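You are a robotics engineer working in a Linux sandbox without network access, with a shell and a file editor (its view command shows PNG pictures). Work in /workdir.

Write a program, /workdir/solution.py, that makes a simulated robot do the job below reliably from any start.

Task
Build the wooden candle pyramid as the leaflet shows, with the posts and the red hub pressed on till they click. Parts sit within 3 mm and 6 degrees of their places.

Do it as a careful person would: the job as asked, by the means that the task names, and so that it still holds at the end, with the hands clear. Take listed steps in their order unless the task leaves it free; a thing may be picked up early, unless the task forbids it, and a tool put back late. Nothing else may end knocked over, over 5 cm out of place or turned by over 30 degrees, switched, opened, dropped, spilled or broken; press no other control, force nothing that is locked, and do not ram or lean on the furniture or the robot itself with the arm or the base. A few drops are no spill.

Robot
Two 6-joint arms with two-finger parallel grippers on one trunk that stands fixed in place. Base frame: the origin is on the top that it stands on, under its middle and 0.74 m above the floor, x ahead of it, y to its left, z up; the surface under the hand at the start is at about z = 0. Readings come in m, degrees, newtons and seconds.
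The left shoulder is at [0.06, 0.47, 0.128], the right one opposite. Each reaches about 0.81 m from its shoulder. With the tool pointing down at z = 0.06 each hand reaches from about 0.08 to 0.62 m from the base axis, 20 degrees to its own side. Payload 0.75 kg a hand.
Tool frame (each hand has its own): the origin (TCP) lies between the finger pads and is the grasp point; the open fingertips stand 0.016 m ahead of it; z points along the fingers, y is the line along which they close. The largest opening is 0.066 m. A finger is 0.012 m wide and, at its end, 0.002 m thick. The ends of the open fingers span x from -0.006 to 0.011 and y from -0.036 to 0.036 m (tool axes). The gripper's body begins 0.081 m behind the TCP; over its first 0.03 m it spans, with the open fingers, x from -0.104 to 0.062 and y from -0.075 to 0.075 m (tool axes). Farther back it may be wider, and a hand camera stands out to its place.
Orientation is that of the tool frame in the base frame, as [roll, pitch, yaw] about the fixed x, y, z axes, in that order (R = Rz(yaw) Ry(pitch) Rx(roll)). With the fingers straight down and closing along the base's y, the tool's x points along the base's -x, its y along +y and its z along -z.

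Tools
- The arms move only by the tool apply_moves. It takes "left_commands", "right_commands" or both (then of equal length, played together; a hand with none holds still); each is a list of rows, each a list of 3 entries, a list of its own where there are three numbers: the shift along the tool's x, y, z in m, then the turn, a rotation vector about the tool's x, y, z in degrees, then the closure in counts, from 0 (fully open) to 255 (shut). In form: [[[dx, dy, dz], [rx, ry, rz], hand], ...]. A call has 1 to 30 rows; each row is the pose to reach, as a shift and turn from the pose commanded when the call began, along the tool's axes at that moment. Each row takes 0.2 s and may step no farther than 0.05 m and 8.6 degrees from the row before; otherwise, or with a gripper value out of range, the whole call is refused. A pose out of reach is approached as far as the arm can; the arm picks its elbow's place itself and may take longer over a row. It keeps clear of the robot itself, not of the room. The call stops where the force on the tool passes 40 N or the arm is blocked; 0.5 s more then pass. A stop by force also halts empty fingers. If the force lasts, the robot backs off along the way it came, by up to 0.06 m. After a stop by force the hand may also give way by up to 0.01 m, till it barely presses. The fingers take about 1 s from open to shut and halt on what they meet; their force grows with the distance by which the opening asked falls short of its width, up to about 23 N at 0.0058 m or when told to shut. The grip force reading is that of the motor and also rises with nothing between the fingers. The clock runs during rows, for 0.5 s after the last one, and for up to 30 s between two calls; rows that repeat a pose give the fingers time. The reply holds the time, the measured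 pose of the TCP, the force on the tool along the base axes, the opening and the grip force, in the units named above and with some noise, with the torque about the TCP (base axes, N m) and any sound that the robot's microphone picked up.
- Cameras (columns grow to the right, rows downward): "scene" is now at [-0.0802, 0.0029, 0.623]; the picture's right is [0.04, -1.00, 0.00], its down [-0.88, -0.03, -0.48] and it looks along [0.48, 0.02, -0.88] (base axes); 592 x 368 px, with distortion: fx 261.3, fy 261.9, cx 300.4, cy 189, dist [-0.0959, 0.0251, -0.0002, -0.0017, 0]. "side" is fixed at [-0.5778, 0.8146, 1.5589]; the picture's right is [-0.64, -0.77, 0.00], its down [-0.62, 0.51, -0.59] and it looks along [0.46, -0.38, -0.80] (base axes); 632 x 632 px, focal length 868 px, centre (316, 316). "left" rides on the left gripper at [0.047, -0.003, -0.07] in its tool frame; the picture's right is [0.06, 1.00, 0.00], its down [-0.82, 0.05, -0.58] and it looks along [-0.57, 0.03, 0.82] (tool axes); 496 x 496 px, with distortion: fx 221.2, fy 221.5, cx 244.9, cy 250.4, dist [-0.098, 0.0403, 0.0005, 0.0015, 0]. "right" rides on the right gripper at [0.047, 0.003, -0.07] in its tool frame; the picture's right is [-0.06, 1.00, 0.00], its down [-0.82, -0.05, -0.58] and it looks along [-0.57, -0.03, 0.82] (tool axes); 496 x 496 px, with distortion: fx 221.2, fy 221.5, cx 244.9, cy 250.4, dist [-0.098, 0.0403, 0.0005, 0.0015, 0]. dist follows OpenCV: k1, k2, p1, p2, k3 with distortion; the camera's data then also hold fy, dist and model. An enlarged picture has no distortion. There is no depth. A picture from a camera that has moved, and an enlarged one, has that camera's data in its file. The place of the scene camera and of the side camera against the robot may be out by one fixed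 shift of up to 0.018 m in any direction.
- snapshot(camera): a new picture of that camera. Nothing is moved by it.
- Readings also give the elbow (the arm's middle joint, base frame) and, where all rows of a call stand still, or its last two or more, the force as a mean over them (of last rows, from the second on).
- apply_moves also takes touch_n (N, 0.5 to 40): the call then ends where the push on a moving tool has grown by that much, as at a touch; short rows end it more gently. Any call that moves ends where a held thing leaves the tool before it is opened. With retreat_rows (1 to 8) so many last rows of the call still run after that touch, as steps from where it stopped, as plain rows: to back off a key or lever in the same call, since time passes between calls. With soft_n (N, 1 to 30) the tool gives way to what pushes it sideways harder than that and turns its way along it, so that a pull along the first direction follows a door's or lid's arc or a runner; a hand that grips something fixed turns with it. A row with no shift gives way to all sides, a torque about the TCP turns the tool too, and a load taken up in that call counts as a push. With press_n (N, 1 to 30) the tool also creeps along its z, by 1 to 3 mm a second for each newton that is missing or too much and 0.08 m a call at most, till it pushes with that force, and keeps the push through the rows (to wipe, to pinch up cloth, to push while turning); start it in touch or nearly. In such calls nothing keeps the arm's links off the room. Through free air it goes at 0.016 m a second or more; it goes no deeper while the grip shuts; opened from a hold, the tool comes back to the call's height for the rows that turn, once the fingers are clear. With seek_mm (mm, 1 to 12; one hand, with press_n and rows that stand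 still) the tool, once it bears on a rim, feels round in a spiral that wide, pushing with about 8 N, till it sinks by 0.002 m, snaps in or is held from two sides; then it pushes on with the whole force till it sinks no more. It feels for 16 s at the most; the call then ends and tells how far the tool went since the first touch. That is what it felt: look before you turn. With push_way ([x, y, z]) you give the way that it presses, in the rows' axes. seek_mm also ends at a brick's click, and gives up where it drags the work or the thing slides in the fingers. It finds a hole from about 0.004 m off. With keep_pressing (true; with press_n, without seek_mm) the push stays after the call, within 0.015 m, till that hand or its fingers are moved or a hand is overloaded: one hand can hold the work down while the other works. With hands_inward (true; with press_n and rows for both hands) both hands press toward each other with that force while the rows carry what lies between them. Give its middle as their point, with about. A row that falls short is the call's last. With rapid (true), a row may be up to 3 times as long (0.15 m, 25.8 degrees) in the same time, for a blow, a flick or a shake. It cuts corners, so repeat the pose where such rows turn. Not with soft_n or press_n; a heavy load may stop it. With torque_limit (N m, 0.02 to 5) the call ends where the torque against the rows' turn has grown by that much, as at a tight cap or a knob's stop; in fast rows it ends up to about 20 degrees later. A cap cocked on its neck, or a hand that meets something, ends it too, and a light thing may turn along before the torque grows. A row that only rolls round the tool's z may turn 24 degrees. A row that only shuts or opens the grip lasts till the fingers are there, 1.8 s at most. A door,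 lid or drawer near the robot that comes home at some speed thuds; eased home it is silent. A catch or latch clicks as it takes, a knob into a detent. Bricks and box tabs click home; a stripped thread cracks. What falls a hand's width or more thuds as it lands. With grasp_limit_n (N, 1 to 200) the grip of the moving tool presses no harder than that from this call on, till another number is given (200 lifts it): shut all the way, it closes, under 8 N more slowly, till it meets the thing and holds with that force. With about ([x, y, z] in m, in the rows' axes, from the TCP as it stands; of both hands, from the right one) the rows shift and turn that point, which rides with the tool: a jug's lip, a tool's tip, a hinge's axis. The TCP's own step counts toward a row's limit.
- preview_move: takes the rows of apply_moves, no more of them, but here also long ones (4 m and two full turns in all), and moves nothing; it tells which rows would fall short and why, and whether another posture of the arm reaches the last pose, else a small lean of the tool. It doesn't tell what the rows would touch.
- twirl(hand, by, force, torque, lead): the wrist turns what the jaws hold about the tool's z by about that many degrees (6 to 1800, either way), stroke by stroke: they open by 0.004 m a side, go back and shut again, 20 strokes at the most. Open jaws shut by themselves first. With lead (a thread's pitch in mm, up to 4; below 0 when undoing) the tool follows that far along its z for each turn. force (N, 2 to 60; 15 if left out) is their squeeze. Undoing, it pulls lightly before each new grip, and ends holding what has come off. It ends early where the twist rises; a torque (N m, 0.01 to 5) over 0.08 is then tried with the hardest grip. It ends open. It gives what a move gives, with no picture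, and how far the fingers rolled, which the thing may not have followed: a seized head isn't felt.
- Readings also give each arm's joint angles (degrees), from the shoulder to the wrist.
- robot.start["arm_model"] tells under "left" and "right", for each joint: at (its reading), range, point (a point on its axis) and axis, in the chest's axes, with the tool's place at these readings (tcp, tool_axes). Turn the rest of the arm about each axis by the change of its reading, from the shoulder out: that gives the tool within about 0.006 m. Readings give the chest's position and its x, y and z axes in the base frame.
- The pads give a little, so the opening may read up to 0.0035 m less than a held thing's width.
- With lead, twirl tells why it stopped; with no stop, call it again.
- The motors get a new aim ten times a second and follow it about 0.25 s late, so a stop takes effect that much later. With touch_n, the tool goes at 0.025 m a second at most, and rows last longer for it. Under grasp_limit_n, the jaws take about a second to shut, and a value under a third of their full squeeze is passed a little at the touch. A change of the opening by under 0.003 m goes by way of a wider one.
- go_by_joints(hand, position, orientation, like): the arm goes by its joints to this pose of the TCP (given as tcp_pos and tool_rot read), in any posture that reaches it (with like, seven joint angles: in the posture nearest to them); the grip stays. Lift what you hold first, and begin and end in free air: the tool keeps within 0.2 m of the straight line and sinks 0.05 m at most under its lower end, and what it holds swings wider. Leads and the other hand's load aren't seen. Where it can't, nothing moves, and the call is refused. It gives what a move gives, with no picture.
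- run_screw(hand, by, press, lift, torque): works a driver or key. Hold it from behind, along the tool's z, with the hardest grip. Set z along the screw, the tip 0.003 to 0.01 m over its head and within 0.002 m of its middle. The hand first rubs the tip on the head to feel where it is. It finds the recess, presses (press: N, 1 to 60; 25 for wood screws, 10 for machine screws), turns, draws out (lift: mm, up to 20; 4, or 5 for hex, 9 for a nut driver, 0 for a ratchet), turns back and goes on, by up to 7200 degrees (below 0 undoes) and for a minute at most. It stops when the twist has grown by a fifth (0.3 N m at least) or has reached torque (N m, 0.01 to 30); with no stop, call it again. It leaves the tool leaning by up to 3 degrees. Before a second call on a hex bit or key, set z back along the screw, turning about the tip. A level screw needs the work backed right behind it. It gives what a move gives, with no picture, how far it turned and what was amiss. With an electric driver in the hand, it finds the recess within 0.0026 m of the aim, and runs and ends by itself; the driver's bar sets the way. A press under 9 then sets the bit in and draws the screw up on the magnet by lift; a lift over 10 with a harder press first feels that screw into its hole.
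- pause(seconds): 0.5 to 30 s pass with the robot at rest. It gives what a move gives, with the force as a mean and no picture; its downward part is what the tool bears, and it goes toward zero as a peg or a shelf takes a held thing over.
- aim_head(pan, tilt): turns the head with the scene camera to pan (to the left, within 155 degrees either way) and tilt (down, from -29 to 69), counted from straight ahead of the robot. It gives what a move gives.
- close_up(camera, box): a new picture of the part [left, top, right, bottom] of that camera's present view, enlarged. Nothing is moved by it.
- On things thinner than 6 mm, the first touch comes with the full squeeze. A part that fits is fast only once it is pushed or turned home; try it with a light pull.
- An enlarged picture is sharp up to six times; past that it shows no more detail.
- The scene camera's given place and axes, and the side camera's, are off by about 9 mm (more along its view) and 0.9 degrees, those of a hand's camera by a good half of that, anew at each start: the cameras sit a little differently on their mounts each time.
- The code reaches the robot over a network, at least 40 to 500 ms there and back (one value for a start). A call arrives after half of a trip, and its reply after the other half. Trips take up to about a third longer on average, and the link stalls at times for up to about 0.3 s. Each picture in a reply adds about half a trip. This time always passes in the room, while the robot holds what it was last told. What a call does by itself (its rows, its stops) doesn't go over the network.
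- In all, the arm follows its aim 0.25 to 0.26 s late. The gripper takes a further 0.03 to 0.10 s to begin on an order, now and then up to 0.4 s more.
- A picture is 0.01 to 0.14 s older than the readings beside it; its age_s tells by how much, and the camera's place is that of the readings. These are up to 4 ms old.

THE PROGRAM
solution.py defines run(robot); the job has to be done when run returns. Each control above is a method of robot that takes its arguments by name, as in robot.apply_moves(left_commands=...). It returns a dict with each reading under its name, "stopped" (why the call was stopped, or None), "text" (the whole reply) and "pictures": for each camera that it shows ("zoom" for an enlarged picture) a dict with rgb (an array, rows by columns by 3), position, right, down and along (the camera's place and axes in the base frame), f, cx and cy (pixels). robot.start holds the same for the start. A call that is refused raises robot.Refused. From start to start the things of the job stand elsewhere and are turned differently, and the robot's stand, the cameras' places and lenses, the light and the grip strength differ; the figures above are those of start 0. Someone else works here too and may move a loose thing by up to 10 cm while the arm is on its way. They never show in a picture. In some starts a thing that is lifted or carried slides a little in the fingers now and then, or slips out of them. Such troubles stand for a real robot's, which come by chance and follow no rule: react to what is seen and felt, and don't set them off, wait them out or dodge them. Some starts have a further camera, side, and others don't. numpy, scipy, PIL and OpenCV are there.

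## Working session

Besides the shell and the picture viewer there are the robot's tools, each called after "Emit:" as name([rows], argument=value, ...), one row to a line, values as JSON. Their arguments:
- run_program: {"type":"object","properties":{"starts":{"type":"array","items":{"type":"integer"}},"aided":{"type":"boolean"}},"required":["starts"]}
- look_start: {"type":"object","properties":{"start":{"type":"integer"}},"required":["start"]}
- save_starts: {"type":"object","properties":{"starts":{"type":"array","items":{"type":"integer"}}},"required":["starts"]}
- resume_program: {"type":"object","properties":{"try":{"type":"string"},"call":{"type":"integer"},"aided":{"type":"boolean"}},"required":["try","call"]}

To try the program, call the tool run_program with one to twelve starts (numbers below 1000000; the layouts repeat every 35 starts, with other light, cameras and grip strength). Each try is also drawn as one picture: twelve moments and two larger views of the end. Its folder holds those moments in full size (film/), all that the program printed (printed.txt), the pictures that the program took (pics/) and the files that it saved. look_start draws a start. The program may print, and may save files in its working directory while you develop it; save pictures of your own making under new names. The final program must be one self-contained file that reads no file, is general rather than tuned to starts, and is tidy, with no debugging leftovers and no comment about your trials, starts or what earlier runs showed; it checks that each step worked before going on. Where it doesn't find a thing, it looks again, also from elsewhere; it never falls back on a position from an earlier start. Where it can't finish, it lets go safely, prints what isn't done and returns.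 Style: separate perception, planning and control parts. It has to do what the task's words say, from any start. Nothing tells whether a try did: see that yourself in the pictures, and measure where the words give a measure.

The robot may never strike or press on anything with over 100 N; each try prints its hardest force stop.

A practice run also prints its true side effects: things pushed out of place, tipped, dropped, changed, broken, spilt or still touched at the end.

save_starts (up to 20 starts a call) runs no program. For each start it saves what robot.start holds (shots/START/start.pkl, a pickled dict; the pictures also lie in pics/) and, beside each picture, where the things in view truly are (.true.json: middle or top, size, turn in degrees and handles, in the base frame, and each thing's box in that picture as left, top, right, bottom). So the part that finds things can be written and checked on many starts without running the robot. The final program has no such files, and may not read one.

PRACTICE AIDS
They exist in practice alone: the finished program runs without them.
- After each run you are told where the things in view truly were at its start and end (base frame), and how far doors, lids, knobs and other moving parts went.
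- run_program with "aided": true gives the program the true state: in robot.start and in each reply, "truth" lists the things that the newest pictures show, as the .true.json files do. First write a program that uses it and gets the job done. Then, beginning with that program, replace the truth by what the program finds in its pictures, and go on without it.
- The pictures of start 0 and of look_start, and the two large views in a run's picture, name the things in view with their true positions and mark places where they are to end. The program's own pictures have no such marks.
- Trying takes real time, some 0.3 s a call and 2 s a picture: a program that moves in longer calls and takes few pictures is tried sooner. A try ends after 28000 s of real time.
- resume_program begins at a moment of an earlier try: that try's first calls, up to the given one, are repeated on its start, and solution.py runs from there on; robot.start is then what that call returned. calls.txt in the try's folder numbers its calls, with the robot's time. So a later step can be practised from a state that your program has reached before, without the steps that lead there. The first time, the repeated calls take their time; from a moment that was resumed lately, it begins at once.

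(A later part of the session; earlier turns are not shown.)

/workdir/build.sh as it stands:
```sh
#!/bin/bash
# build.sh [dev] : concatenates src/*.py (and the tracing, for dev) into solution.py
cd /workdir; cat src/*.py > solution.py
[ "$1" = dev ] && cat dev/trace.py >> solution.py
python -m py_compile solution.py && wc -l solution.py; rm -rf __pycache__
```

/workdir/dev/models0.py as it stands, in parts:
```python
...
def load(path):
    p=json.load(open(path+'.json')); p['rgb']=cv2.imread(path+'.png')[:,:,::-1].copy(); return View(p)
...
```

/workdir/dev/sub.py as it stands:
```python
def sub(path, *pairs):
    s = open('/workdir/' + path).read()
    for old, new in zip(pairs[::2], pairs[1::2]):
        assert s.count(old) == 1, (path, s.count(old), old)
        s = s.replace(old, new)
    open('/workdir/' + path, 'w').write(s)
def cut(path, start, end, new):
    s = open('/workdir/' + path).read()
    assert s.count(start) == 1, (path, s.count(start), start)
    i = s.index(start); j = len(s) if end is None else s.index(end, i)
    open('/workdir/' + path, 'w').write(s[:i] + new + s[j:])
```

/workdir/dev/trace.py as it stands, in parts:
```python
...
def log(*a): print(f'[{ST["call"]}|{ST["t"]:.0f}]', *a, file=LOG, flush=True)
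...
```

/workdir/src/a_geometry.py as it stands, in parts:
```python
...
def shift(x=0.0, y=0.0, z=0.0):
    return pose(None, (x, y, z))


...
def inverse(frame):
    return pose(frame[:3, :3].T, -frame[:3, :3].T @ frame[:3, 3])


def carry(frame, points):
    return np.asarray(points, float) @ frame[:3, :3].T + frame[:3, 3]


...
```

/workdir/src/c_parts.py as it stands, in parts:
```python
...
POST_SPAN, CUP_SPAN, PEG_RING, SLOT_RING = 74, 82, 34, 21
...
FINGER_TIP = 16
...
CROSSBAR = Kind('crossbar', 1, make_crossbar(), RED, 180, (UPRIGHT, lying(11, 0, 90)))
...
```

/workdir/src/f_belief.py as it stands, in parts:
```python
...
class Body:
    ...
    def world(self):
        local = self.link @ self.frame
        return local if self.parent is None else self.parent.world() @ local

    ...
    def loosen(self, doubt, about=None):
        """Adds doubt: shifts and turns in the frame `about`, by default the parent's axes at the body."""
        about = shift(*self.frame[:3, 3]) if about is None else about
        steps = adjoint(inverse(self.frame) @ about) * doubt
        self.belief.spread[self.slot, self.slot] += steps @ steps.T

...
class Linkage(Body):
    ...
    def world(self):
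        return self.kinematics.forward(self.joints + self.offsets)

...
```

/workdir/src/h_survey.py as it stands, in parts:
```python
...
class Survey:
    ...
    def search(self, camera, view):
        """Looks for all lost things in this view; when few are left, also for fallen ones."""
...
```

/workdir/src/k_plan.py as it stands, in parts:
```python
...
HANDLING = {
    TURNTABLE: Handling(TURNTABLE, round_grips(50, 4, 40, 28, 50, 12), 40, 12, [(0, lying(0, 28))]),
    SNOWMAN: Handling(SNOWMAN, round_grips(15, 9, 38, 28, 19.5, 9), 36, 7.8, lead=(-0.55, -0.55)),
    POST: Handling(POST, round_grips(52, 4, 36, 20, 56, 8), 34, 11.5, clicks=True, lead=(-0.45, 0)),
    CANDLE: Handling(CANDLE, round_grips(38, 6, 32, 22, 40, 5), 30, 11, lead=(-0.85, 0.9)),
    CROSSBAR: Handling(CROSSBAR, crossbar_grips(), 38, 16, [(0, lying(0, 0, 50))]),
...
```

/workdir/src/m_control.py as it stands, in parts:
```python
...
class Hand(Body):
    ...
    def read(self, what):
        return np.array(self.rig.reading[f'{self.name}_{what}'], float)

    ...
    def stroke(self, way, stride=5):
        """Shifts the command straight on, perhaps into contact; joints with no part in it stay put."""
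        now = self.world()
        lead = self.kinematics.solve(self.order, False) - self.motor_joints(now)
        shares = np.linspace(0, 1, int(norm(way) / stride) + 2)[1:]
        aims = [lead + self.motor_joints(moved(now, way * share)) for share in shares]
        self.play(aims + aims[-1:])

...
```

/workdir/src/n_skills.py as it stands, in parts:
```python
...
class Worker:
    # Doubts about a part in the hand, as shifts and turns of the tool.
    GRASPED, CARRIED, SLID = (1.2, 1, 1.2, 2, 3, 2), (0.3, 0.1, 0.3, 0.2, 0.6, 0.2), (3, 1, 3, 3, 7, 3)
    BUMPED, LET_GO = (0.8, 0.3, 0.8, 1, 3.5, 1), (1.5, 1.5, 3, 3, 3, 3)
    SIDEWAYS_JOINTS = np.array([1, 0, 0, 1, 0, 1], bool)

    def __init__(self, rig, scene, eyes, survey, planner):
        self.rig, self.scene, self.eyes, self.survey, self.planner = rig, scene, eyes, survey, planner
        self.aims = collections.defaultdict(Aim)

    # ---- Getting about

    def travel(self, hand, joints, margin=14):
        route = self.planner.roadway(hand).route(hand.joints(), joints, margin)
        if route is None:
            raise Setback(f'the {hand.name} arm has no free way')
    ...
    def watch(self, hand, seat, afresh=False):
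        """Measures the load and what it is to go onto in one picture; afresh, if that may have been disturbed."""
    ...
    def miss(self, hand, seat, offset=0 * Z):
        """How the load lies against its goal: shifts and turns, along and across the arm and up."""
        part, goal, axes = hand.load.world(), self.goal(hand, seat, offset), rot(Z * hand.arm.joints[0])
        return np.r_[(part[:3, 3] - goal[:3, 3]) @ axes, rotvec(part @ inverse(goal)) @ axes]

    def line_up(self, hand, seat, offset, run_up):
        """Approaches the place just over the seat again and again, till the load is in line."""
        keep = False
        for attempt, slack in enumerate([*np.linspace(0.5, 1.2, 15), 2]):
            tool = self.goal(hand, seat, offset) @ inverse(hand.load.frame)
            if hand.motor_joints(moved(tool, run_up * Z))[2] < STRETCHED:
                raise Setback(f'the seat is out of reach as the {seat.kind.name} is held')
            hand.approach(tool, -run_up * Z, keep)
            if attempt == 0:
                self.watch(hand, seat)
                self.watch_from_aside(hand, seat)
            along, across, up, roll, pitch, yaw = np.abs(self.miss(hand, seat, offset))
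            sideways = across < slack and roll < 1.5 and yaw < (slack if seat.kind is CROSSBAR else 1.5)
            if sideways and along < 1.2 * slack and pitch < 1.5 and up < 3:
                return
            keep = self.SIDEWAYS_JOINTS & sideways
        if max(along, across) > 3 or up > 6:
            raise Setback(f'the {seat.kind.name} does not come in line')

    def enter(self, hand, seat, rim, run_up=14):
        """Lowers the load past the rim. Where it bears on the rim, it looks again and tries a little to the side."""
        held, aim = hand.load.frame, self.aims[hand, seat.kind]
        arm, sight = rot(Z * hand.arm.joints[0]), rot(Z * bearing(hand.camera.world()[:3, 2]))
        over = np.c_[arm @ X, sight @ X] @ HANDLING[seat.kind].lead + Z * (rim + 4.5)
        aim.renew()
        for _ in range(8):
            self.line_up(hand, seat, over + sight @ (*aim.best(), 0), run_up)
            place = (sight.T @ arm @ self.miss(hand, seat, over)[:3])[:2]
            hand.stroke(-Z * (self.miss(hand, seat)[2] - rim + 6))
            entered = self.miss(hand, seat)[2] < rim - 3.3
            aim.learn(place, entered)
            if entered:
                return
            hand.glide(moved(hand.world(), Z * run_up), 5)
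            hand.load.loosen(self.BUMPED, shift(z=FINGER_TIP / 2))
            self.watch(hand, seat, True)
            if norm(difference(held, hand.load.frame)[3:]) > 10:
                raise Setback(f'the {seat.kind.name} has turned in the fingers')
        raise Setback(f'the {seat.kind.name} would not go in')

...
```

```bash
cd /workdir; cat > /tmp/zf.py <<'E'
import glob,re,sys,collections
import numpy as np
RIM=dict(turntable=12,snowman=7.8,post=11.5,candle=11,crossbar=16,hub=12,vane=12)
D=collections.defaultdict(list)
for d in sorted(glob.glob('runs/03[0-2]_start*')+glob.glob('runs/029_start*')):
    L=[l for l in open(d+'/log.txt') if 'presence' not in l and 'approach off' not in l]
    kind=None
    for i,l in enumerate(L):
        if '----- FIT' in l: kind=l.split('FIT')[1].split()[0]
        if 'lined up' in l and 'stroke' in L[i+1]:
            m=re.search(r'stroke (\S+) \[(.*?)\] F \[(.*?)\]',L[i+1])
            if not m: continue
            v=list(map(float,m[2].split())); F=float(m[3].split()[2]); rim=50 if kind=='crossbar' and v[2]>30 else RIM[kind]
            D[kind].append((v[2]-rim,F,d[5:]))
for k,v in D.items():
    a=np.array([x[:2] for x in v])
    print(k,len(a))
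    print('  entered F pct',np.percentile(a[a[:,0]<-3.3,1],[5,25,50,75,95,100]).round(1),' z pct',np.percentile(a[a[:,0]<-3.3,0],[5,25,50,75,95]).round(1))
    print('  entered hi F',' '.join('%.1f/%.0f'%(z,f) for z,f in sorted(map(tuple,a)) if z<-3.3 and f>7))
    print('  not',' '.join('%.1f/%.0f'%(z,f) for z,f in sorted(map(tuple,a)) if z>=-3.3))
E
python /tmp/zf.py
```

```text
turntable 72
  entered F pct [1.7 2.3 2.7 3.1 3.8 5.9]  z pct [-7.3 -6.3 -5.6 -4.9 -3.9]
  entered hi F 
  not -1.8/6 -1.6/7 -1.6/6 -1.4/6 -1.3/7 -1.1/6 -1.0/9 -0.9/8 -0.9/7 -0.8/6 -0.8/6 -0.8/10 -0.7/7 -0.5/7 -0.4/6 -0.3/8 -0.3/8 -0.2/7 -0.2/8 -0.1/9 -0.1/9 0.0/8 0.3/10 0.4/9
snowman 238
  entered F pct [1.9 2.4 2.9 3.2 3.9 5.7]  z pct [-7.4 -6.5 -5.9 -5.4 -4.5]
  entered hi F 
  not -3.2/7 -3.1/8 -3.1/7 -3.0/7 -3.0/11 -2.9/3 -2.9/7 -2.8/5 -2.8/8 -2.8/7 -2.7/8 -2.6/8 -2.6/9 -2.6/8 -2.6/8 -2.5/8 -2.5/8 -2.5/10 -2.4/8 -2.4/4 -2.4/6 -2.3/8 -2.3/8 -2.3/8 -2.3/8 -2.3/9 -2.3/9 -2.2/6 -2.2/8 -2.1/6 -2.1/6 -2.1/5 -2.1/11 -2.1/8 -2.1/14 -2.0/8 -2.0/6 -2.0/9 -2.0/8 -2.0/8 -2.0/12 -2.0/7 -2.0/8 -1.9/8 -1.9/9 -1.9/7 -1.9/8 -1.9/7 -1.8/6 -1.8/7 -1.8/8 -1.8/8 -1.8/7 -1.7/8 -1.7/7 -1.6/8 -1.6/10 -1.6/7 -1.6/8 -1.5/7 -1.5/9 -1.5/7 -1.5/5 -1.5/6 -1.4/7 -1.4/7 -1.4/8 -1.3/7 -1.3/8 -1.3/6 -1.2/8 -1.2/8 -1.2/8 -1.2/8 -1.1/8 -1.1/9 -1.1/8 -1.1/9 -1.1/10 -1.1/6 -1.1/8 -1.1/9 -1.0/9 -1.0/4 -0.9/14 -0.8/9 -0.7/6 -0.7/10 -0.7/6 -0.6/2 -0.6/8 -0.6/13 -0.3/12 -0.1/6 -0.1/9 -0.0/7 0.0/7 0.3/7 1.0/10 1.6/9
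post 114
  entered F pct [2.  2.5 2.8 3.3 3.8 4.5]  z pct [-7.  -6.2 -5.4 -4.9 -4.2]
  entered hi F 
  not -3.2/4 -2.8/4 -2.3/2 -0.5/3 -0.3/8 -0.3/9 -0.2/10 -0.2/8 -0.1/8 -0.1/9 -0.1/9 -0.0/8 -0.0/9 0.1/10 0.2/8 0.5/5 0.5/2 0.8/2 0.9/12 1.0/11 1.5/10
candle 224
  entered F pct [ 2.   2.7  3.1  3.5  3.9 11.6]  z pct [-7.1 -6.  -5.5 -4.9 -4.1]
  entered hi F -3.9/12
  not -3.2/4 -3.2/3 -3.2/3 -3.1/4 -2.9/3 -2.8/5 -2.6/3 -2.5/3 -2.5/12 -2.3/6 -2.2/14 -2.2/6 -2.1/11 -2.0/5 -2.0/12 -1.9/12 -1.9/8 -1.9/9 -1.8/13 -1.8/12 -1.7/12 -1.7/10 -1.7/10 -1.7/5 -1.7/12 -1.6/5 -1.6/7 -1.6/12 -1.6/12 -1.4/9 -1.4/11 -1.3/10 -1.3/13 -1.3/9 -1.3/6 -1.2/5 -1.2/11 -1.2/11 -1.2/13 -1.2/11 -1.2/8 -1.2/8 -1.1/7 -1.1/10 -1.1/10 -1.1/7 -1.1/10 -1.1/13 -1.0/9 -1.0/8 -1.0/9 -1.0/12 -0.9/9 -0.9/10 -0.9/10 -0.9/13 -0.9/8 -0.9/9 -0.9/9 -0.8/12 -0.8/10 -0.8/11 -0.8/6 -0.8/9 -0.8/9 -0.8/9 -0.8/11 -0.8/8 -0.8/9 -0.7/12 -0.7/10 -0.7/13 -0.7/10 -0.7/11 -0.7/7 -0.7/10 -0.7/11 -0.7/10 -0.7/8 -0.7/12 -0.6/8 -0.6/9 -0.6/10 -0.6/10 -0.6/12 -0.6/8 -0.6/9 -0.6/12 -0.6/10 -0.6/10 -0.6/14 -0.6/8 -0.6/11 -0.6/10 -0.6/10 -0.5/12 -0.5/6 -0.5/11 -0.5/8 -0.5/11 -0.5/11 -0.5/9 -0.5/8 -0.4/8 -0.4/10 -0.4/11 -0.4/10 -0.4/10 -0.3/8 -0.3/14 -0.3/9 -0.3/10 -0.3/7 -0.3/8 -0.3/10 -0.3/8 -0.3/7 -0.3/10 -0.2/8 -0.2/6 -0.2/13 -0.1/9 -0.1/8 -0.1/9 -0.1/8 -0.0/13 -0.0/11 -0.0/12 0.1/8 0.1/6 1.0/9
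crossbar 115
  entered F pct [1.7 2.4 2.8 3.2 3.8 4.2]  z pct [-7.4 -6.5 -5.8 -5.2 -4.1]
  entered hi F 
  not -3.2/3 -2.3/7 -1.3/12 -1.1/13 -1.0/10 -0.8/13 -0.8/15 -0.8/12 -0.7/12 -0.6/13 -0.5/13 -0.5/8 -0.4/12 -0.4/12 -0.3/11 -0.3/14 -0.1/9 -0.0/12 0.2/12
hub 51
  entered F pct [1.9 2.4 2.8 3.3 3.9 4.4]  z pct [-7.7 -6.3 -5.6 -5.1 -4.3]
  entered hi F 
  not -1.4/12 -0.7/4 -0.5/5 -0.3/6 -0.2/5
vane 388
  entered F pct [1.9 2.7 3.1 3.5 4.4 5.1]  z pct [-8.  -6.5 -6.  -5.4 -4.4]
  entered hi F 
  not -2.7/3 -2.5/3 -2.0/3 -1.4/2 -0.4/5 -0.4/13 -0.2/8 -0.2/6 -0.1/7 -0.1/6 -0.1/14 -0.0/7 0.0/6 0.0/7 0.0/7 0.0/6 0.0/8 0.0/6 0.1/6 0.1/14 0.1/14 0.1/6 0.1/7 0.1/15 0.1/6 0.1/13 0.2/12 0.2/7 0.2/6 0.2/7 0.2/7 0.2/13 0.2/6 0.3/6 0.3/14 0.3/7 0.3/7 0.4/7 0.4/14 0.4/7 0.4/14 0.4/7 0.4/14 0.5/13 0.5/6 0.5/15 0.5/5 0.6/6 0.6/12 0.6/13 0.6/16 0.6/6 0.6/13 0.6/6 0.6/5 0.6/10 0.6/15 0.6/6 0.7/6 0.7/6 0.7/7 0.7/12 0.7/3 0.7/4 0.7/6 0.7/5 0.7/7 0.7/14 0.7/6 0.7/4 0.8/14 0.8/5 0.8/5 0.8/6 0.8/6 0.8/6 0.8/6 0.8/6 0.9/6 0.9/6 0.9/2 0.9/6 0.9/6 0.9/6 1.0/5 1.0/7 1.0/3 1.0/6 1.0/6 1.0/6 1.0/6 1.1/6 1.1/6 1.1/7 1.1/8 1.1/4 1.1/13 1.1/5 1.1/6 1.1/6 1.1/5 1.2/6 1.2/7 1.2/5 1.2/5 1.2/7 1.2/5 1.2/6 1.3/6 1.3/6 1.3/7
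```

```bash
cd /workdir; cat > /tmp/e1.py <<'E'
exec(open('/workdir/dev/sub.py').read())
sub('src/n_skills.py',
'''    def enter(self, hand, seat, rim, run_up=14):
        """Lowers the load past the rim. Where it bears on the rim, it looks again and tries a little to the side."""
''','''    def sink(self, hand, seat, rim, depth):
        """Lowers the load by this much past the rim, and further if it stays high in free air. Gives how far it got."""
        hand.stroke(-Z * (self.miss(hand, seat)[2] - rim + depth))
        reached = rim - self.miss(hand, seat)[2]
        if reached < self.ENTERED and hand.read('ft_force')[2] < self.BEARING:
            hand.stroke(-Z * min(depth - reached, 3.5))
        return rim - self.miss(hand, seat)[2]

    def goes_in(self, hand, seat, rim):
        """Tries the load past the rim. The crossbar would wedge if pushed far onto one post only, so its ends are checked."""
        if seat.kind is not CROSSBAR or rim > HANDLING[CROSSBAR].rim:
            return self.sink(hand, seat, rim, 6) > self.ENTERED
        if self.sink(hand, seat, rim, 4) < 2:
            return False
        hand.load.loosen(self.BUMPED, shift(z=FINGER_TIP / 2))
        self.watch(hand, seat)
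        holes = carry(inverse(seat.world()) @ hand.load.world(), np.outer((-1, 1), X * POST_SPAN))
        return holes[:, 2].max() < rim - 1.8

    def enter(self, hand, seat, rim, run_up=14):
        """Brings the load past the rim. Where it bears on the rim, it looks again and tries a little to the side."""
''',
'''            hand.stroke(-Z * (self.miss(hand, seat)[2] - rim + 6))
            entered = self.miss(hand, seat)[2] < rim - 3.3
''','''            entered = self.goes_in(hand, seat, rim)
''',
'''    SIDEWAYS_JOINTS = np.array([1, 0, 0, 1, 0, 1], bool)
''','''    SIDEWAYS_JOINTS = np.array([1, 0, 0, 1, 0, 1], bool)
    # How deep a part is past a rim once it has entered, in mm, and the force that tells that it bears on one, in N.
    ENTERED, BEARING = 3.3, 5
''',
'yaw < (slack if seat.kind is CROSSBAR else 1.5)','yaw < (0.6 * slack if seat.kind is CROSSBAR else 1.5)')
E
python /tmp/e1.py; cat dev/ent.py; ./build.sh dev
```

```text
"""python dev/ent.py RUN [starts]: entry attempts in brief"""
import sys,glob,re,numpy as np
RIM=dict(turntable=12,snowman=7.8,post=11.5,candle=11,crossbar=50,hub=12,vane=12,cross2=16); vec=lambda s:np.array(s.split(),float)
for d in sorted(glob.glob(f'/workdir/runs/{sys.argv[1]}_start*')):
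    if sys.argv[2:] and d.split('start')[1] not in sys.argv[2:]: continue
    print('\n##',d.split('/')[-1],end=''); lined=None
    for l in open(d+'/log.txt'):
        if '----- FIT' in l: kind=l.split()[3]; print('\n ',l.split('|')[0][1:],kind,l.split()[4][0],end=' '); lined=None
        if 'SETBACK' in l: print('!',l.split('SETBACK')[1].strip()[:40],end='')
        m=re.search(r'lined up in \d+ \[(.*?)\] aside \[(.*?)\]',l)
        if m: lined=vec(m[1]); aside=vec(m[2])
        m=re.search(r'stroke (\S+) \[(.*?)\] F',l)
        if m and lined is not None:
            a=vec(m[2]); ok=a[2]<RIM[kind]-3.3; p=lined[:2]+aside; print(f'({p[0]:.1f},{p[1]:.1f})'+('OK' if ok else f'z{a[2]-RIM[kind]:.1f}'),end=' '); lined=None
            if ok and kind=='crossbar': kind='cross2'
2713 solution.py
```

Emit:
run_program(starts=[78,71,74,76,79,81,83,84,86,87,89,112], aided=true)

```text
start 78: the program ran to its end; ended at 1176 s after 623 calls; force stops 0; side effects: none; picture: runs/033_start78/film.png
truly, at the start (base frame, m): pyramid base middle [0.34, 0.023, 0.016], turned -90.0 degrees; turntable middle [0.288, -0.478, 0.076], turned 134.0 degrees; wooden snowman middle [0.513, 0.108, 0.025], turned 139.0 degrees; wooden snowman middle [0.232, -0.275, 0.025], turned 164.0 degrees; wooden snowman middle [0.265, -0.149, 0.025], turned -12.0 degrees; small red candle middle [0.415, -0.176, 0.028], turned 99.0 degrees; small red candle middle [0.484, 0.019, 0.028], turned 2.0 degrees; red crossbar middle [0.07, 0.129, 0.006], turned 87.0 degrees; wooden vane middle [0.369, 0.443, 0.02], turned -180.0 degrees; wooden vane middle [0.369, 0.393, 0.02], turned -180.0 degrees; wooden vane middle [0.207, 0.535, 0.006], turned 98.0 degrees; wooden vane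 middle [0.474, 0.324, 0.006], turned 49.0 degrees; wooden vane middle [0.486, 0.198, 0.006], turned -88.0 degrees; wooden vane middle [0.258, 0.235, 0.006], turned -72.0 degrees; turned post middle [0.367, -0.195, 0.061], turned -116.0 degrees; turned post middle [0.478, -0.355, 0.061], turned -89.0 degrees
truly, at the end (base frame, m): pyramid base middle [0.34, 0.023, 0.016], turned -90.0 degrees; turntable middle [0.34, 0.024, 0.095], turned 54.0 degrees; wooden snowman middle [0.368, 0.004, 0.052], turned -91.0 degrees; wooden snowman middle [0.343, 0.057, 0.052], turned -84.0 degrees; wooden snowman middle [0.31, 0.009, 0.052], turned 102.0 degrees; small red candle middle [0.423, 0.024, 0.046], turned 158.0 degrees; small red candle middle [0.258, 0.023, 0.046], turned -13.0 degrees; red crossbar middle [0.341, 0.024, 0.127], turned 90.0 degrees; wooden vane middle [0.334, -0.043, 0.174], turned -95.0 degrees; wooden vane middle [0.395, -0.015, 0.174], turned -35.0 degrees; wooden vane middle [0.347, 0.09, 0.175], turned 85.0 degrees; wooden vane middle [0.286, 0.061, 0.174], turned 145.0 degrees; wooden vane middle [0.28, -0.004, 0.175], turned -155.0 degrees; wooden vane middle [0.401, 0.051, 0.175], turned 25.0 degrees; turned post middle [0.34, 0.097, 0.077], turned -41.0 degrees; turned post middle [0.341, -0.051, 0.077], turned -43.0 degrees
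Setback: the hub is not where it was
The pyramid is built.

start 71: the program ran to its end; ended at 1216 s after 688 calls; force stops 0; side effects: none; picture: runs/033_start71/film.png
truly, at the start (base frame, m): pyramid base middle [0.302, -0.104, 0.016], turned -15.0 degrees; turntable middle [0.447, -0.336, 0.076], turned -176.0 degrees; wooden snowman middle [0.13, -0.363, 0.025], turned 54.0 degrees; wooden snowman middle [0.293, -0.426, 0.025], turned 72.0 degrees; wooden snowman middle [0.315, -0.283, 0.025], turned 166.0 degrees; small red candle middle [0.129, -0.296, 0.028], turned 171.0 degrees; small red candle middle [0.551, -0.244, 0.028], turned 142.0 degrees; red crossbar middle [0.19, 0.067, 0.006], turned -171.0 degrees; wooden vane middle [0.347, 0.234, 0.006], turned -62.0 degrees; wooden vane middle [0.191, 0.347, 0.006], turned -67.0 degrees; wooden vane middle [0.311, 0.395, 0.006], turned 4.0 degrees; wooden vane middle [0.134, 0.194, 0.006], turned -45.0 degrees; wooden vane middle [0.487, 0.298, 0.006], turned 60.0 degrees; wooden vane middle [0.473, -0.056, 0.006], turned 67.0 degrees; turned post middle [0.34, -0.355, 0.061], turned -116.0 degrees; turned post middle [0.272, -0.378, 0.061], turned -86.0 degrees
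truly, at the end (base frame, m): pyramid base middle [0.302, -0.104, 0.016], turned -15.0 degrees; turntable middle [0.302, -0.104, 0.095], turned -39.0 degrees; wooden snowman middle [0.336, -0.109, 0.052], turned -64.0 degrees; wooden snowman middle [0.28, -0.131, 0.052], turned -15.0 degrees; wooden snowman middle [0.289, -0.072, 0.052], turned 139.0 degrees; small red candle middle [0.324, -0.024, 0.046], turned 24.0 degrees; small red candle middle [0.281, -0.183, 0.046], turned 159.0 degrees; red crossbar middle [0.302, -0.103, 0.127], turned 165.0 degrees; wooden vane middle [0.239, -0.126, 0.175], turned -160.0 degrees; wooden vane middle [0.364, -0.081, 0.174], turned 20.0 degrees; wooden vane middle [0.313, -0.038, 0.174], turned 80.0 degrees; wooden vane middle [0.251, -0.061, 0.174], turned 140.0 degrees; wooden vane middle [0.291, -0.169, 0.174], turned -100.0 degrees; wooden vane middle [0.353, -0.146, 0.174], turned -40.0 degrees; turned post middle [0.231, -0.084, 0.077], turned -118.0 degrees; turned post middle [0.373, -0.123, 0.077], turned -102.0 degrees
Setback: the turntable is not where it was
Setback: the turntable has turned in the fingers
The pyramid is built.

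start 74: the program ran to its end; ended at 1164 s after 556 calls; force stops 0; side effects: none; picture: runs/033_start74/film.png
truly, at the start (base frame, m): pyramid base middle [0.286, -0.052, 0.016], turned 179.0 degrees; turntable middle [0.12, -0.264, 0.076], turned -161.0 degrees; wooden snowman middle [0.496, -0.194, 0.025], turned 146.0 degrees; wooden snowman middle [0.299, -0.411, 0.025], turned -79.0 degrees; wooden snowman middle [0.426, -0.197, 0.025], turned -54.0 degrees; small red candle middle [0.223, -0.261, 0.028], turned -21.0 degrees; small red candle middle [0.284, -0.34, 0.028], turned -66.0 degrees; red crossbar middle [0.16, 0.285, 0.006], turned 110.0 degrees; wooden vane middle [0.209, 0.482, 0.006], turned -109.0 degrees; wooden vane middle [0.32, 0.343, 0.02], turned -180.0 degrees; wooden vane middle [0.32, 0.293, 0.02], turned -180.0 degrees; wooden vane middle [0.277, 0.175, 0.006], turned -145.0 degrees; wooden vane middle [0.464, 0.13, 0.006], turned -130.0 degrees; wooden vane middle [0.095, 0.076, 0.006], turned 110.0 degrees; turned post middle [0.377, -0.284, 0.061], turned -129.0 degrees; turned post middle [0.377, -0.378, 0.061], turned -97.0 degrees
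truly, at the end (base frame, m): pyramid base middle [0.286, -0.052, 0.016], turned 179.0 degrees; turntable middle [0.286, -0.052, 0.095], turned 163.0 degrees; wooden snowman middle [0.296, -0.019, 0.052], turned -81.0 degrees; wooden snowman middle [0.252, -0.06, 0.052], turned -127.0 degrees; wooden snowman middle [0.309, -0.077, 0.052], turned 78.0 degrees; small red candle middle [0.287, 0.03, 0.046], turned -26.0 degrees; small red candle middle [0.285, -0.134, 0.046], turned -42.0 degrees; red crossbar middle [0.286, -0.052, 0.127], turned 179.0 degrees; wooden vane middle [0.227, -0.083, 0.174], turned -152.0 degrees; wooden vane middle [0.342, -0.087, 0.174], turned -32.0 degrees; wooden vane middle [0.283, -0.118, 0.174], turned -92.0 degrees; wooden vane middle [0.344, -0.021, 0.175], turned 28.0 degrees; wooden vane middle [0.288, 0.014, 0.175], turned 88.0 degrees; wooden vane middle [0.229, -0.017, 0.174], turned 148.0 degrees; turned post middle [0.36, -0.053, 0.077], turned -130.0 degrees; turned post middle [0.212, -0.051, 0.077], turned -41.0 degrees
The pyramid is built.

start 76: the program ran to its end; ended at 1169 s after 606 calls; force stops 0; side effects: none; picture: runs/033_start76/film.png
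truly, at the start (base frame, m): pyramid base middle [0.398, 0.03, 0.016], turned -91.0 degrees; turntable middle [0.426, -0.262, 0.076], turned 168.0 degrees; wooden snowman middle [0.552, -0.146, 0.025], turned -19.0 degrees; wooden snowman middle [0.116, -0.282, 0.025], turned 104.0 degrees; wooden snowman middle [0.557, -0.192, 0.025], turned -78.0 degrees; small red candle middle [0.566, -0.334, 0.028], turned 27.0 degrees; small red candle middle [0.201, -0.169, 0.028], turned -165.0 degrees; red crossbar middle [0.258, 0.281, 0.006], turned -89.0 degrees; wooden vane middle [0.275, 0.524, 0.006], turned 14.0 degrees; wooden vane middle [0.369, 0.393, 0.02], turned -180.0 degrees; wooden vane middle [0.369, 0.343, 0.02], turned -180.0 degrees; wooden vane middle [0.139, 0.196, 0.006], turned 84.0 degrees; wooden vane middle [0.494, 0.312, 0.006], turned -116.0 degrees; wooden vane middle [0.326, 0.261, 0.006], turned 36.0 degrees; turned post middle [0.24, -0.127, 0.061], turned -115.0 degrees; turned post middle [0.406, -0.38, 0.061], turned -92.0 degrees
truly, at the end (base frame, m): pyramid base middle [0.398, 0.03, 0.016], turned -91.0 degrees; turntable middle [0.398, 0.03, 0.095], turned -29.0 degrees; wooden snowman middle [0.382, 0.0, 0.052], turned 45.0 degrees; wooden snowman middle [0.38, 0.059, 0.052], turned 169.0 degrees; wooden snowman middle [0.433, 0.032, 0.052], turned 47.0 degrees; small red candle middle [0.316, 0.032, 0.046], turned 65.0 degrees; small red candle middle [0.481, 0.028, 0.046], turned 167.0 degrees; red crossbar middle [0.399, 0.03, 0.127], turned -91.0 degrees; wooden vane middle [0.4, -0.036, 0.174], turned -88.0 degrees; wooden vane middle [0.342, -0.004, 0.174], turned -148.0 degrees; wooden vane middle [0.455, 0.065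, 0.175], turned 32.0 degrees; wooden vane middle [0.457, -0.001, 0.175], turned -28.0 degrees; wooden vane middle [0.34, 0.062, 0.174], turned 152.0 degrees; wooden vane middle [0.397, 0.097, 0.175], turned 92.0 degrees; turned post middle [0.4, 0.104, 0.077], turned -85.0 degrees; turned post middle [0.397, -0.044, 0.077], turned -63.0 degrees
The pyramid is built.

start 79: the program ran to its end; ended at 1384 s after 703 calls; force stops 0; side effects: none; picture: runs/033_start79/film.png
truly, at the start (base frame, m): pyramid base middle [0.34, 0.023, 0.016], turned -90.0 degrees; turntable middle [0.527, -0.154, 0.076], turned 71.0 degrees; wooden snowman middle [0.236, -0.26, 0.025], turned -178.0 degrees; wooden snowman middle [0.181, 0.111, 0.025], turned 80.0 degrees; wooden snowman middle [0.522, -0.355, 0.025], turned 89.0 degrees; small red candle middle [0.351, -0.116, 0.028], turned 4.0 degrees; small red candle middle [0.398, -0.31, 0.028], turned 157.0 degrees; red crossbar middle [0.149, 0.209, 0.006], turned 25.0 degrees; wooden vane middle [0.512, 0.08, 0.006], turned -80.0 degrees; wooden vane middle [0.495, 0.313, 0.006], turned 173.0 degrees; wooden vane middle [0.498, 0.492, 0.006], turned 26.0 degrees; wooden vane middle [0.351, 0.29, 0.02], turned -178.0 degrees; wooden vane middle [0.141, 0.337, 0.006], turned 44.0 degrees; wooden vane middle [0.469, 0.231, 0.006], turned 47.0 degrees; turned post middle [0.351, -0.255, 0.061], turned -127.0 degrees; turned post middle [0.524, -0.317, 0.061], turned -91.0 degrees
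truly, at the end (base frame, m): pyramid base middle [0.34, 0.023, 0.016], turned -90.0 degrees; turntable middle [0.34, 0.023, 0.095], turned 136.0 degrees; wooden snowman middle [0.307, 0.032, 0.052], turned -91.0 degrees; wooden snowman middle [0.349, -0.01, 0.052], turned 79.0 degrees; wooden snowman middle [0.364, 0.048, 0.052], turned -151.0 degrees; small red candle middle [0.259, 0.023, 0.046], turned 10.0 degrees; small red candle middle [0.422, 0.023, 0.046], turned -91.0 degrees; red crossbar middle [0.34, 0.023, 0.127], turned 90.0 degrees; wooden vane middle [0.339, 0.09, 0.174], turned 91.0 degrees; wooden vane middle [0.282, 0.055, 0.175], turned 151.0 degrees; wooden vane middle [0.398, -0.008, 0.174], turned -29.0 degrees; wooden vane middle [0.283, -0.011, 0.175], turned -149.0 degrees; wooden vane middle [0.342, -0.043, 0.174], turned -89.0 degrees; wooden vane middle [0.397, 0.057, 0.175], turned 31.0 degrees; turned post middle [0.34, 0.097, 0.077], turned -98.0 degrees; turned post middle [0.34, -0.051, 0.077], turned -47.0 degrees
Setback: the right arm has no free way
Setback: the candle has turned in the fingers
The pyramid is built.

start 81: the program ran to its end; ended at 1640 s after 766 calls; force stops 0; side effects: none; picture: runs/033_start81/film.png
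truly, at the start (base frame, m): pyramid base middle [0.332, 0.03, 0.016], turned -89.0 degrees; turntable middle [0.393, -0.248, 0.076], turned 0.0 degrees; wooden snowman middle [0.371, -0.143, 0.025], turned -170.0 degrees; wooden snowman middle [0.191, -0.208, 0.025], turned 62.0 degrees; wooden snowman middle [0.212, -0.139, 0.025], turned -88.0 degrees; small red candle middle [0.109, -0.263, 0.028], turned -122.0 degrees; small red candle middle [0.284, -0.342, 0.028], turned 91.0 degrees; red crossbar middle [0.107, 0.089, 0.006], turned -113.0 degrees; wooden vane middle [0.508, 0.269, 0.006], turned -73.0 degrees; wooden vane middle [0.37, 0.393, 0.02], turned -180.0 degrees; wooden vane middle [0.34, 0.227, 0.006], turned -114.0 degrees; wooden vane middle [0.201, 0.48, 0.006], turned 43.0 degrees; wooden vane middle [0.219, 0.296, 0.006], turned 61.0 degrees; wooden vane middle [0.527, 0.123, 0.006], turned -112.0 degrees; turned post middle [0.315, -0.224, 0.061], turned -85.0 degrees; turned post middle [0.28, -0.285, 0.061], turned -95.0 degrees
truly, at the end (base frame, m): pyramid base middle [0.333, 0.031, 0.016], turned -89.0 degrees; turntable middle [0.332, 0.031, 0.095], turned 173.0 degrees; wooden snowman middle [0.337, 0.065, 0.052], turned 138.0 degrees; wooden snowman middle [0.301, 0.018, 0.052], turned -174.0 degrees; wooden snowman middle [0.359, 0.01, 0.052], turned 157.0 degrees; small red candle middle [0.414, 0.032, 0.046], turned 154.0 degrees; small red candle middle [0.251, 0.029, 0.046], turned 68.0 degrees; red crossbar middle [0.333, 0.03, 0.127], turned -89.0 degrees; wooden vane middle [0.384, 0.072, 0.174], turned 39.0 degrees; wooden vane middle [0.394, 0.006, 0.174], turned -21.0 degrees; wooden vane middle [0.342, -0.035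, 0.174], turned -81.0 degrees; wooden vane middle [0.322, 0.096, 0.174], turned 99.0 degrees; wooden vane middle [0.281, -0.011, 0.175], turned -141.0 degrees; wooden vane middle [0.27, 0.055, 0.175], turned 159.0 degrees; turned post middle [0.333, -0.043, 0.077], turned -54.0 degrees; turned post middle [0.332, 0.105, 0.077], turned -108.0 degrees
Setback: stopped in row 8 (left hand): the held thing left the tool; the commanded pose is now the measured one
The pyramid is built.

start 83: the program ran to its end; ended at 1116 s after 615 calls; force stops 0; side effects: none; picture: runs/033_start83/film.png
truly, at the start (base frame, m): pyramid base middle [0.383, -0.08, 0.016], turned -100.0 degrees; turntable middle [0.433, -0.299, 0.076], turned 50.0 degrees; wooden snowman middle [0.365, -0.436, 0.025], turned -39.0 degrees; wooden snowman middle [0.525, -0.545, 0.025], turned -28.0 degrees; wooden snowman middle [0.55, -0.203, 0.025], turned 43.0 degrees; small red candle middle [0.279, -0.409, 0.028], turned 130.0 degrees; small red candle middle [0.114, -0.1, 0.028], turned -150.0 degrees; red crossbar middle [0.134, 0.3, 0.006], turned -138.0 degrees; wooden vane middle [0.306, 0.424, 0.006], turned -35.0 degrees; wooden vane middle [0.37, 0.293, 0.02], turned -180.0 degrees; wooden vane middle [0.495, 0.258, 0.006], turned -43.0 degrees; wooden vane middle [0.37, 0.193, 0.02], turned -180.0 degrees; wooden vane middle [0.153, 0.024, 0.006], turned -159.0 degrees; wooden vane middle [0.37, 0.093, 0.02], turned 180.0 degrees; turned post middle [0.25, -0.338, 0.061], turned -120.0 degrees; turned post middle [0.431, -0.521, 0.061], turned -109.0 degrees
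truly, at the end (base frame, m): pyramid base middle [0.383, -0.08, 0.016], turned -100.0 degrees; turntable middle [0.383, -0.08, 0.095], turned -77.0 degrees; wooden snowman middle [0.406, -0.105, 0.052], turned -133.0 degrees; wooden snowman middle [0.35, -0.087, 0.052], turned 58.0 degrees; wooden snowman middle [0.393, -0.047, 0.052], turned -156.0 degrees; small red candle middle [0.464, -0.095, 0.046], turned 140.0 degrees; small red candle middle [0.303, -0.065, 0.046], turned -114.0 degrees; red crossbar middle [0.384, -0.08, 0.127], turned -100.0 degrees; wooden vane middle [0.429, -0.128, 0.174], turned -46.0 degrees; wooden vane middle [0.319, -0.095, 0.175], turned -166.0 degrees; wooden vane middle [0.402, -0.016, 0.175], turned 74.0 degrees; wooden vane middle [0.365, -0.144, 0.174], turned -106.0 degrees; wooden vane middle [0.338, -0.032, 0.175], turned 134.0 degrees; wooden vane middle [0.448, -0.065, 0.174], turned 14.0 degrees; turned post middle [0.397, -0.007, 0.077], turned -104.0 degrees; turned post middle [0.37, -0.153, 0.077], turned -45.0 degrees
Setback: the candle did not go home
Setback: the crossbar is not in the hand as it should be
Setback: stopped in row 1 (left hand): the held thing left the tool; the commanded pose is now the measured one
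Setback: there is no room to take the crossbar this way
Setback: no crossbar can be brought to its place
The pyramid is built.

start 84: the program ran to its end; ended at 1102 s after 627 calls; force stops 0; side effects: none; picture: runs/033_start84/film.png
truly, at the start (base frame, m): pyramid base middle [0.391, 0.032, 0.016], turned -90.0 degrees; turntable middle [0.566, -0.189, 0.076], turned -72.0 degrees; wooden snowman middle [0.391, -0.318, 0.025], turned 103.0 degrees; wooden snowman middle [0.162, -0.331, 0.025], turned -10.0 degrees; wooden snowman middle [0.445, -0.408, 0.025], turned -2.0 degrees; small red candle middle [0.205, -0.057, 0.028], turned -98.0 degrees; small red candle middle [0.244, -0.028, 0.028], turned 51.0 degrees; red crossbar middle [0.219, 0.206, 0.006], turned -1.0 degrees; wooden vane middle [0.317, 0.367, 0.006], turned 173.0 degrees; wooden vane middle [0.335, 0.506, 0.006], turned -142.0 degrees; wooden vane middle [0.465, 0.349, 0.006], turned 99.0 degrees; wooden vane middle [0.133, 0.344, 0.006], turned 16.0 degrees; wooden vane middle [0.134, 0.109, 0.006], turned -13.0 degrees; wooden vane middle [0.473, 0.212, 0.006], turned -98.0 degrees; turned post middle [0.329, -0.226, 0.061], turned -82.0 degrees; turned post middle [0.318, -0.316, 0.061], turned -101.0 degrees
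truly, at the end (base frame, m): pyramid base middle [0.391, 0.032, 0.016], turned -90.0 degrees; turntable middle [0.391, 0.032, 0.095], turned 157.0 degrees; wooden snowman middle [0.357, 0.027, 0.052], turned -39.0 degrees; wooden snowman middle [0.412, 0.005, 0.052], turned 27.0 degrees; wooden snowman middle [0.404, 0.064, 0.052], turned -52.0 degrees; small red candle middle [0.473, 0.031, 0.046], turned -130.0 degrees; small red candle middle [0.309, 0.032, 0.046], turned 68.0 degrees; red crossbar middle [0.391, 0.033, 0.127], turned -90.0 degrees; wooden vane middle [0.444, 0.072, 0.175], turned 37.0 degrees; wooden vane middle [0.452, 0.006, 0.175], turned -23.0 degrees; wooden vane middle [0.383, 0.098, 0.175], turned 97.0 degrees; wooden vane middle [0.398, -0.034, 0.174], turned -83.0 degrees; wooden vane middle [0.329, 0.058, 0.174], turned 157.0 degrees; wooden vane middle [0.338, -0.008, 0.174], turned -143.0 degrees; turned post middle [0.39, -0.042, 0.077], turned -69.0 degrees; turned post middle [0.391, 0.106, 0.077], turned -74.0 degrees
The pyramid is built.

start 86: the program ran to its end; ended at 1232 s after 581 calls; force stops 0; side effects: none; picture: runs/033_start86/film.png
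truly, at the start (base frame, m): pyramid base middle [0.341, 0.008, 0.016], turned -93.0 degrees; turntable middle [0.429, -0.224, 0.076], turned -69.0 degrees; wooden snowman middle [0.257, -0.187, 0.025], turned -154.0 degrees; wooden snowman middle [0.267, -0.255, 0.025], turned -67.0 degrees; wooden snowman middle [0.195, -0.397, 0.025], turned -34.0 degrees; small red candle middle [0.546, -0.227, 0.028], turned 55.0 degrees; small red candle middle [0.49, -0.331, 0.028], turned -176.0 degrees; red crossbar middle [0.202, 0.37, 0.006], turned 174.0 degrees; wooden vane middle [0.517, 0.52, 0.006], turned -8.0 degrees; wooden vane middle [0.369, 0.393, 0.02], turned 180.0 degrees; wooden vane middle [0.228, 0.272, 0.006], turned -94.0 degrees; wooden vane middle [0.49, 0.349, 0.006], turned 99.0 degrees; wooden vane middle [0.298, 0.21, 0.006], turned 116.0 degrees; wooden vane middle [0.507, 0.224, 0.006], turned -75.0 degrees; turned post middle [0.195, -0.132, 0.061], turned -57.0 degrees; turned post middle [0.307, -0.425, 0.061], turned -77.0 degrees
truly, at the end (base frame, m): pyramid base middle [0.341, 0.009, 0.016], turned -93.0 degrees; turntable middle [0.341, 0.009, 0.095], turned -111.0 degrees; wooden snowman middle [0.31, 0.021, 0.052], turned 79.0 degrees; wooden snowman middle [0.368, 0.03, 0.052], turned -134.0 degrees; wooden snowman middle [0.346, -0.025, 0.052], turned -143.0 degrees; small red candle middle [0.26, 0.013, 0.046], turned 96.0 degrees; small red candle middle [0.423, 0.004, 0.046], turned -94.0 degrees; red crossbar middle [0.341, 0.009, 0.127], turned 87.0 degrees; wooden vane middle [0.29, -0.034, 0.175], turned -140.0 degrees; wooden vane middle [0.403, -0.014, 0.174], turned -20.0 degrees; wooden vane middle [0.392,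 0.052, 0.174], turned 40.0 degrees; wooden vane middle [0.329, 0.074, 0.174], turned 100.0 degrees; wooden vane middle [0.353, -0.056, 0.174], turned -80.0 degrees; wooden vane middle [0.279, 0.031, 0.175], turned 160.0 degrees; turned post middle [0.346, 0.083, 0.077], turned -31.0 degrees; turned post middle [0.337, -0.065, 0.077], turned -36.0 degrees
Setback: the hub is not in the hand as it should be
Setback: stopped in row 1 (right hand): the held thing left the tool; the commanded pose is now the measured one
Setback: the vane did not stay where it was put
The pyramid is built.

start 87: the program ran to its end; ended at 1230 s after 653 calls; force stops 0; side effects: none; picture: runs/033_start87/film.png
truly, at the start (base frame, m): pyramid base middle [0.29, -0.005, 0.016], turned -90.0 degrees; turntable middle [0.47, -0.2, 0.076], turned -77.0 degrees; wooden snowman middle [0.35, -0.266, 0.025], turned -54.0 degrees; wooden snowman middle [0.426, -0.405, 0.025], turned -75.0 degrees; wooden snowman middle [0.232, -0.473, 0.025], turned 164.0 degrees; small red candle middle [0.502, -0.297, 0.028], turned -50.0 degrees; small red candle middle [0.209, -0.351, 0.028], turned -57.0 degrees; red crossbar middle [0.066, 0.343, 0.006], turned -167.0 degrees; wooden vane middle [0.25, 0.266, 0.006], turned 137.0 degrees; wooden vane middle [0.059, 0.222, 0.006], turned 164.0 degrees; wooden vane middle [0.438, 0.233, 0.006], turned 44.0 degrees; wooden vane middle [0.278, 0.444, 0.006], turned -52.0 degrees; wooden vane middle [0.132, -0.027, 0.006], turned 83.0 degrees; wooden vane middle [0.203, 0.183, 0.006], turned 9.0 degrees; turned post middle [0.243, -0.251, 0.061], turned -119.0 degrees; turned post middle [0.29, -0.341, 0.061], turned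 -93.0 degrees
truly, at the end (base frame, m): pyramid base middle [0.29, -0.005, 0.016], turned -91.0 degrees; turntable middle [0.29, -0.005, 0.095], turned -134.0 degrees; wooden snowman middle [0.323, 0.005, 0.052], turned 21.0 degrees; wooden snowman middle [0.266, 0.018, 0.052], turned -176.0 degrees; wooden snowman middle [0.282, -0.038, 0.052], turned 0.0 degrees; small red candle middle [0.208, -0.004, 0.046], turned 4.0 degrees; small red candle middle [0.372, -0.006, 0.046], turned -95.0 degrees; red crossbar middle [0.29, -0.005, 0.127], turned -91.0 degrees; wooden vane middle [0.306, 0.059, 0.175], turned 76.0 degrees; wooden vane middle [0.354, 0.013, 0.175], turned 16.0 degrees; wooden vane middle [0.242, 0.041, 0.174], turned 136.0 degrees; wooden vane middle [0.338, -0.051, 0.174], turned -44.0 degrees; wooden vane middle [0.274, -0.07, 0.175], turned -104.0 degrees; wooden vane middle [0.226, -0.024, 0.174], turned -164.0 degrees; turned post middle [0.291, 0.069, 0.077], turned -104.0 degrees; turned post middle [0.289, -0.079, 0.077], turned -62.0 degrees
Setback: right hand out of reach, approached as far as the arm can
The pyramid is built.

start 89: the program ran to its end; ended at 1117 s after 624 calls; force stops 0; side effects: none; picture: runs/033_start89/film.png
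truly, at the start (base frame, m): pyramid base middle [0.37, -0.01, 0.016], turned -157.0 degrees; turntable middle [0.489, -0.47, 0.076], turned 75.0 degrees; wooden snowman middle [0.538, -0.213, 0.025], turned 105.0 degrees; wooden snowman middle [0.253, -0.33, 0.025], turned -122.0 degrees; wooden snowman middle [0.462, -0.216, 0.025], turned -34.0 degrees; small red candle middle [0.521, -0.333, 0.028], turned 173.0 degrees; small red candle middle [0.446, -0.349, 0.028], turned -113.0 degrees; red crossbar middle [0.155, 0.24, 0.006], turned 110.0 degrees; wooden vane middle [0.35, 0.544, 0.006], turned -135.0 degrees; wooden vane middle [0.481, 0.204, 0.006], turned 80.0 degrees; wooden vane middle [0.37, 0.343, 0.02], turned 180.0 degrees; wooden vane middle [0.37, 0.293, 0.02], turned 180.0 degrees; wooden vane middle [0.288, 0.178, 0.006], turned -167.0 degrees; wooden vane middle [0.573, 0.407, 0.006], turned 113.0 degrees; turned post middle [0.32, -0.241, 0.061], turned -58.0 degrees; turned post middle [0.423, -0.309, 0.061], turned -106.0 degrees
truly, at the end (base frame, m): pyramid base middle [0.37, -0.01, 0.016], turned -157.0 degrees; turntable middle [0.37, -0.01, 0.095], turned 31.0 degrees; wooden snowman middle [0.387, 0.02, 0.052], turned -78.0 degrees; wooden snowman middle [0.387, -0.039, 0.052], turned -69.0 degrees; wooden snowman middle [0.336, -0.009, 0.052], turned -50.0 degrees; small red candle middle [0.402, -0.085, 0.046], turned -156.0 degrees; small red candle middle [0.339, 0.066, 0.046], turned -127.0 degrees; red crossbar middle [0.37, -0.01, 0.127], turned 23.0 degrees; wooden vane middle [0.428, -0.041, 0.174], turned -28.0 degrees; wooden vane middle [0.311, 0.022, 0.175], turned 152.0 degrees; wooden vane middle [0.426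, 0.025, 0.174], turned 32.0 degrees; wooden vane middle [0.372, -0.076, 0.175], turned -88.0 degrees; wooden vane middle [0.314, -0.045, 0.175], turned -148.0 degrees; wooden vane middle [0.368, 0.057, 0.174], turned 92.0 degrees; turned post middle [0.438, 0.019, 0.077], turned -38.0 degrees; turned post middle [0.302, -0.038, 0.077], turned -83.0 degrees
Setback: the hub is not in the hand as it should be
Setback: stopped in row 1 (right hand): the held thing left the tool; the commanded pose is now the measured one
Setback: the vane or its seat has shifted
The pyramid is built.

start 112: the program ran to its end; ended at 1299 s after 658 calls; force stops 0; side effects: none; picture: runs/033_start112/film.png
truly, at the start (base frame, m): pyramid base middle [0.322, 0.034, 0.016], turned -90.0 degrees; turntable middle [0.452, -0.157, 0.076], turned 90.0 degrees; wooden snowman middle [0.468, -0.076, 0.025], turned 88.0 degrees; wooden snowman middle [0.138, -0.066, 0.025], turned -160.0 degrees; wooden snowman middle [0.332, -0.153, 0.025], turned 91.0 degrees; small red candle middle [0.236, -0.108, 0.028], turned 24.0 degrees; small red candle middle [0.086, -0.231, 0.028], turned 51.0 degrees; red crossbar middle [0.457, 0.528, 0.006], turned 166.0 degrees; wooden vane middle [0.106, 0.172, 0.006], turned -125.0 degrees; wooden vane middle [0.478, 0.289, 0.006], turned 36.0 degrees; wooden vane middle [0.162, 0.354, 0.006], turned 4.0 degrees; wooden vane middle [0.366, 0.285, 0.02], turned 179.0 degrees; wooden vane middle [0.283, 0.209, 0.006], turned 14.0 degrees; wooden vane middle [0.544, 0.05, 0.006], turned -102.0 degrees; turned post middle [0.35, -0.211, 0.061], turned -66.0 degrees; turned post middle [0.384, -0.354, 0.061], turned -56.0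 degrees
truly, at the end (base frame, m): pyramid base middle [0.322, 0.034, 0.016], turned -90.0 degrees; turntable middle [0.322, 0.034, 0.095], turned -37.0 degrees; wooden snowman middle [0.309, 0.065, 0.052], turned -21.0 degrees; wooden snowman middle [0.356, 0.03, 0.052], turned 51.0 degrees; wooden snowman middle [0.301, 0.007, 0.052], turned -103.0 degrees; small red candle middle [0.24, 0.035, 0.046], turned 34.0 degrees; small red candle middle [0.405, 0.034, 0.046], turned 36.0 degrees; red crossbar middle [0.322, 0.034, 0.127], turned 90.0 degrees; wooden vane middle [0.375, 0.075, 0.174], turned 38.0 degrees; wooden vane middle [0.27, -0.007, 0.175], turned -142.0 degrees; wooden vane middle [0.26, 0.059, 0.175], turned 158.0 degrees; wooden vane middle [0.331, -0.031, 0.174], turned -82.0 degrees; wooden vane middle [0.384, 0.01, 0.174], turned -22.0 degrees; wooden vane middle [0.313, 0.1, 0.174], turned 98.0 degrees; turned post middle [0.322, -0.04, 0.077], turned -51.0 degrees; turned post middle [0.323, 0.108, 0.077], turned -164.0 degrees
The pyramid is built.
```

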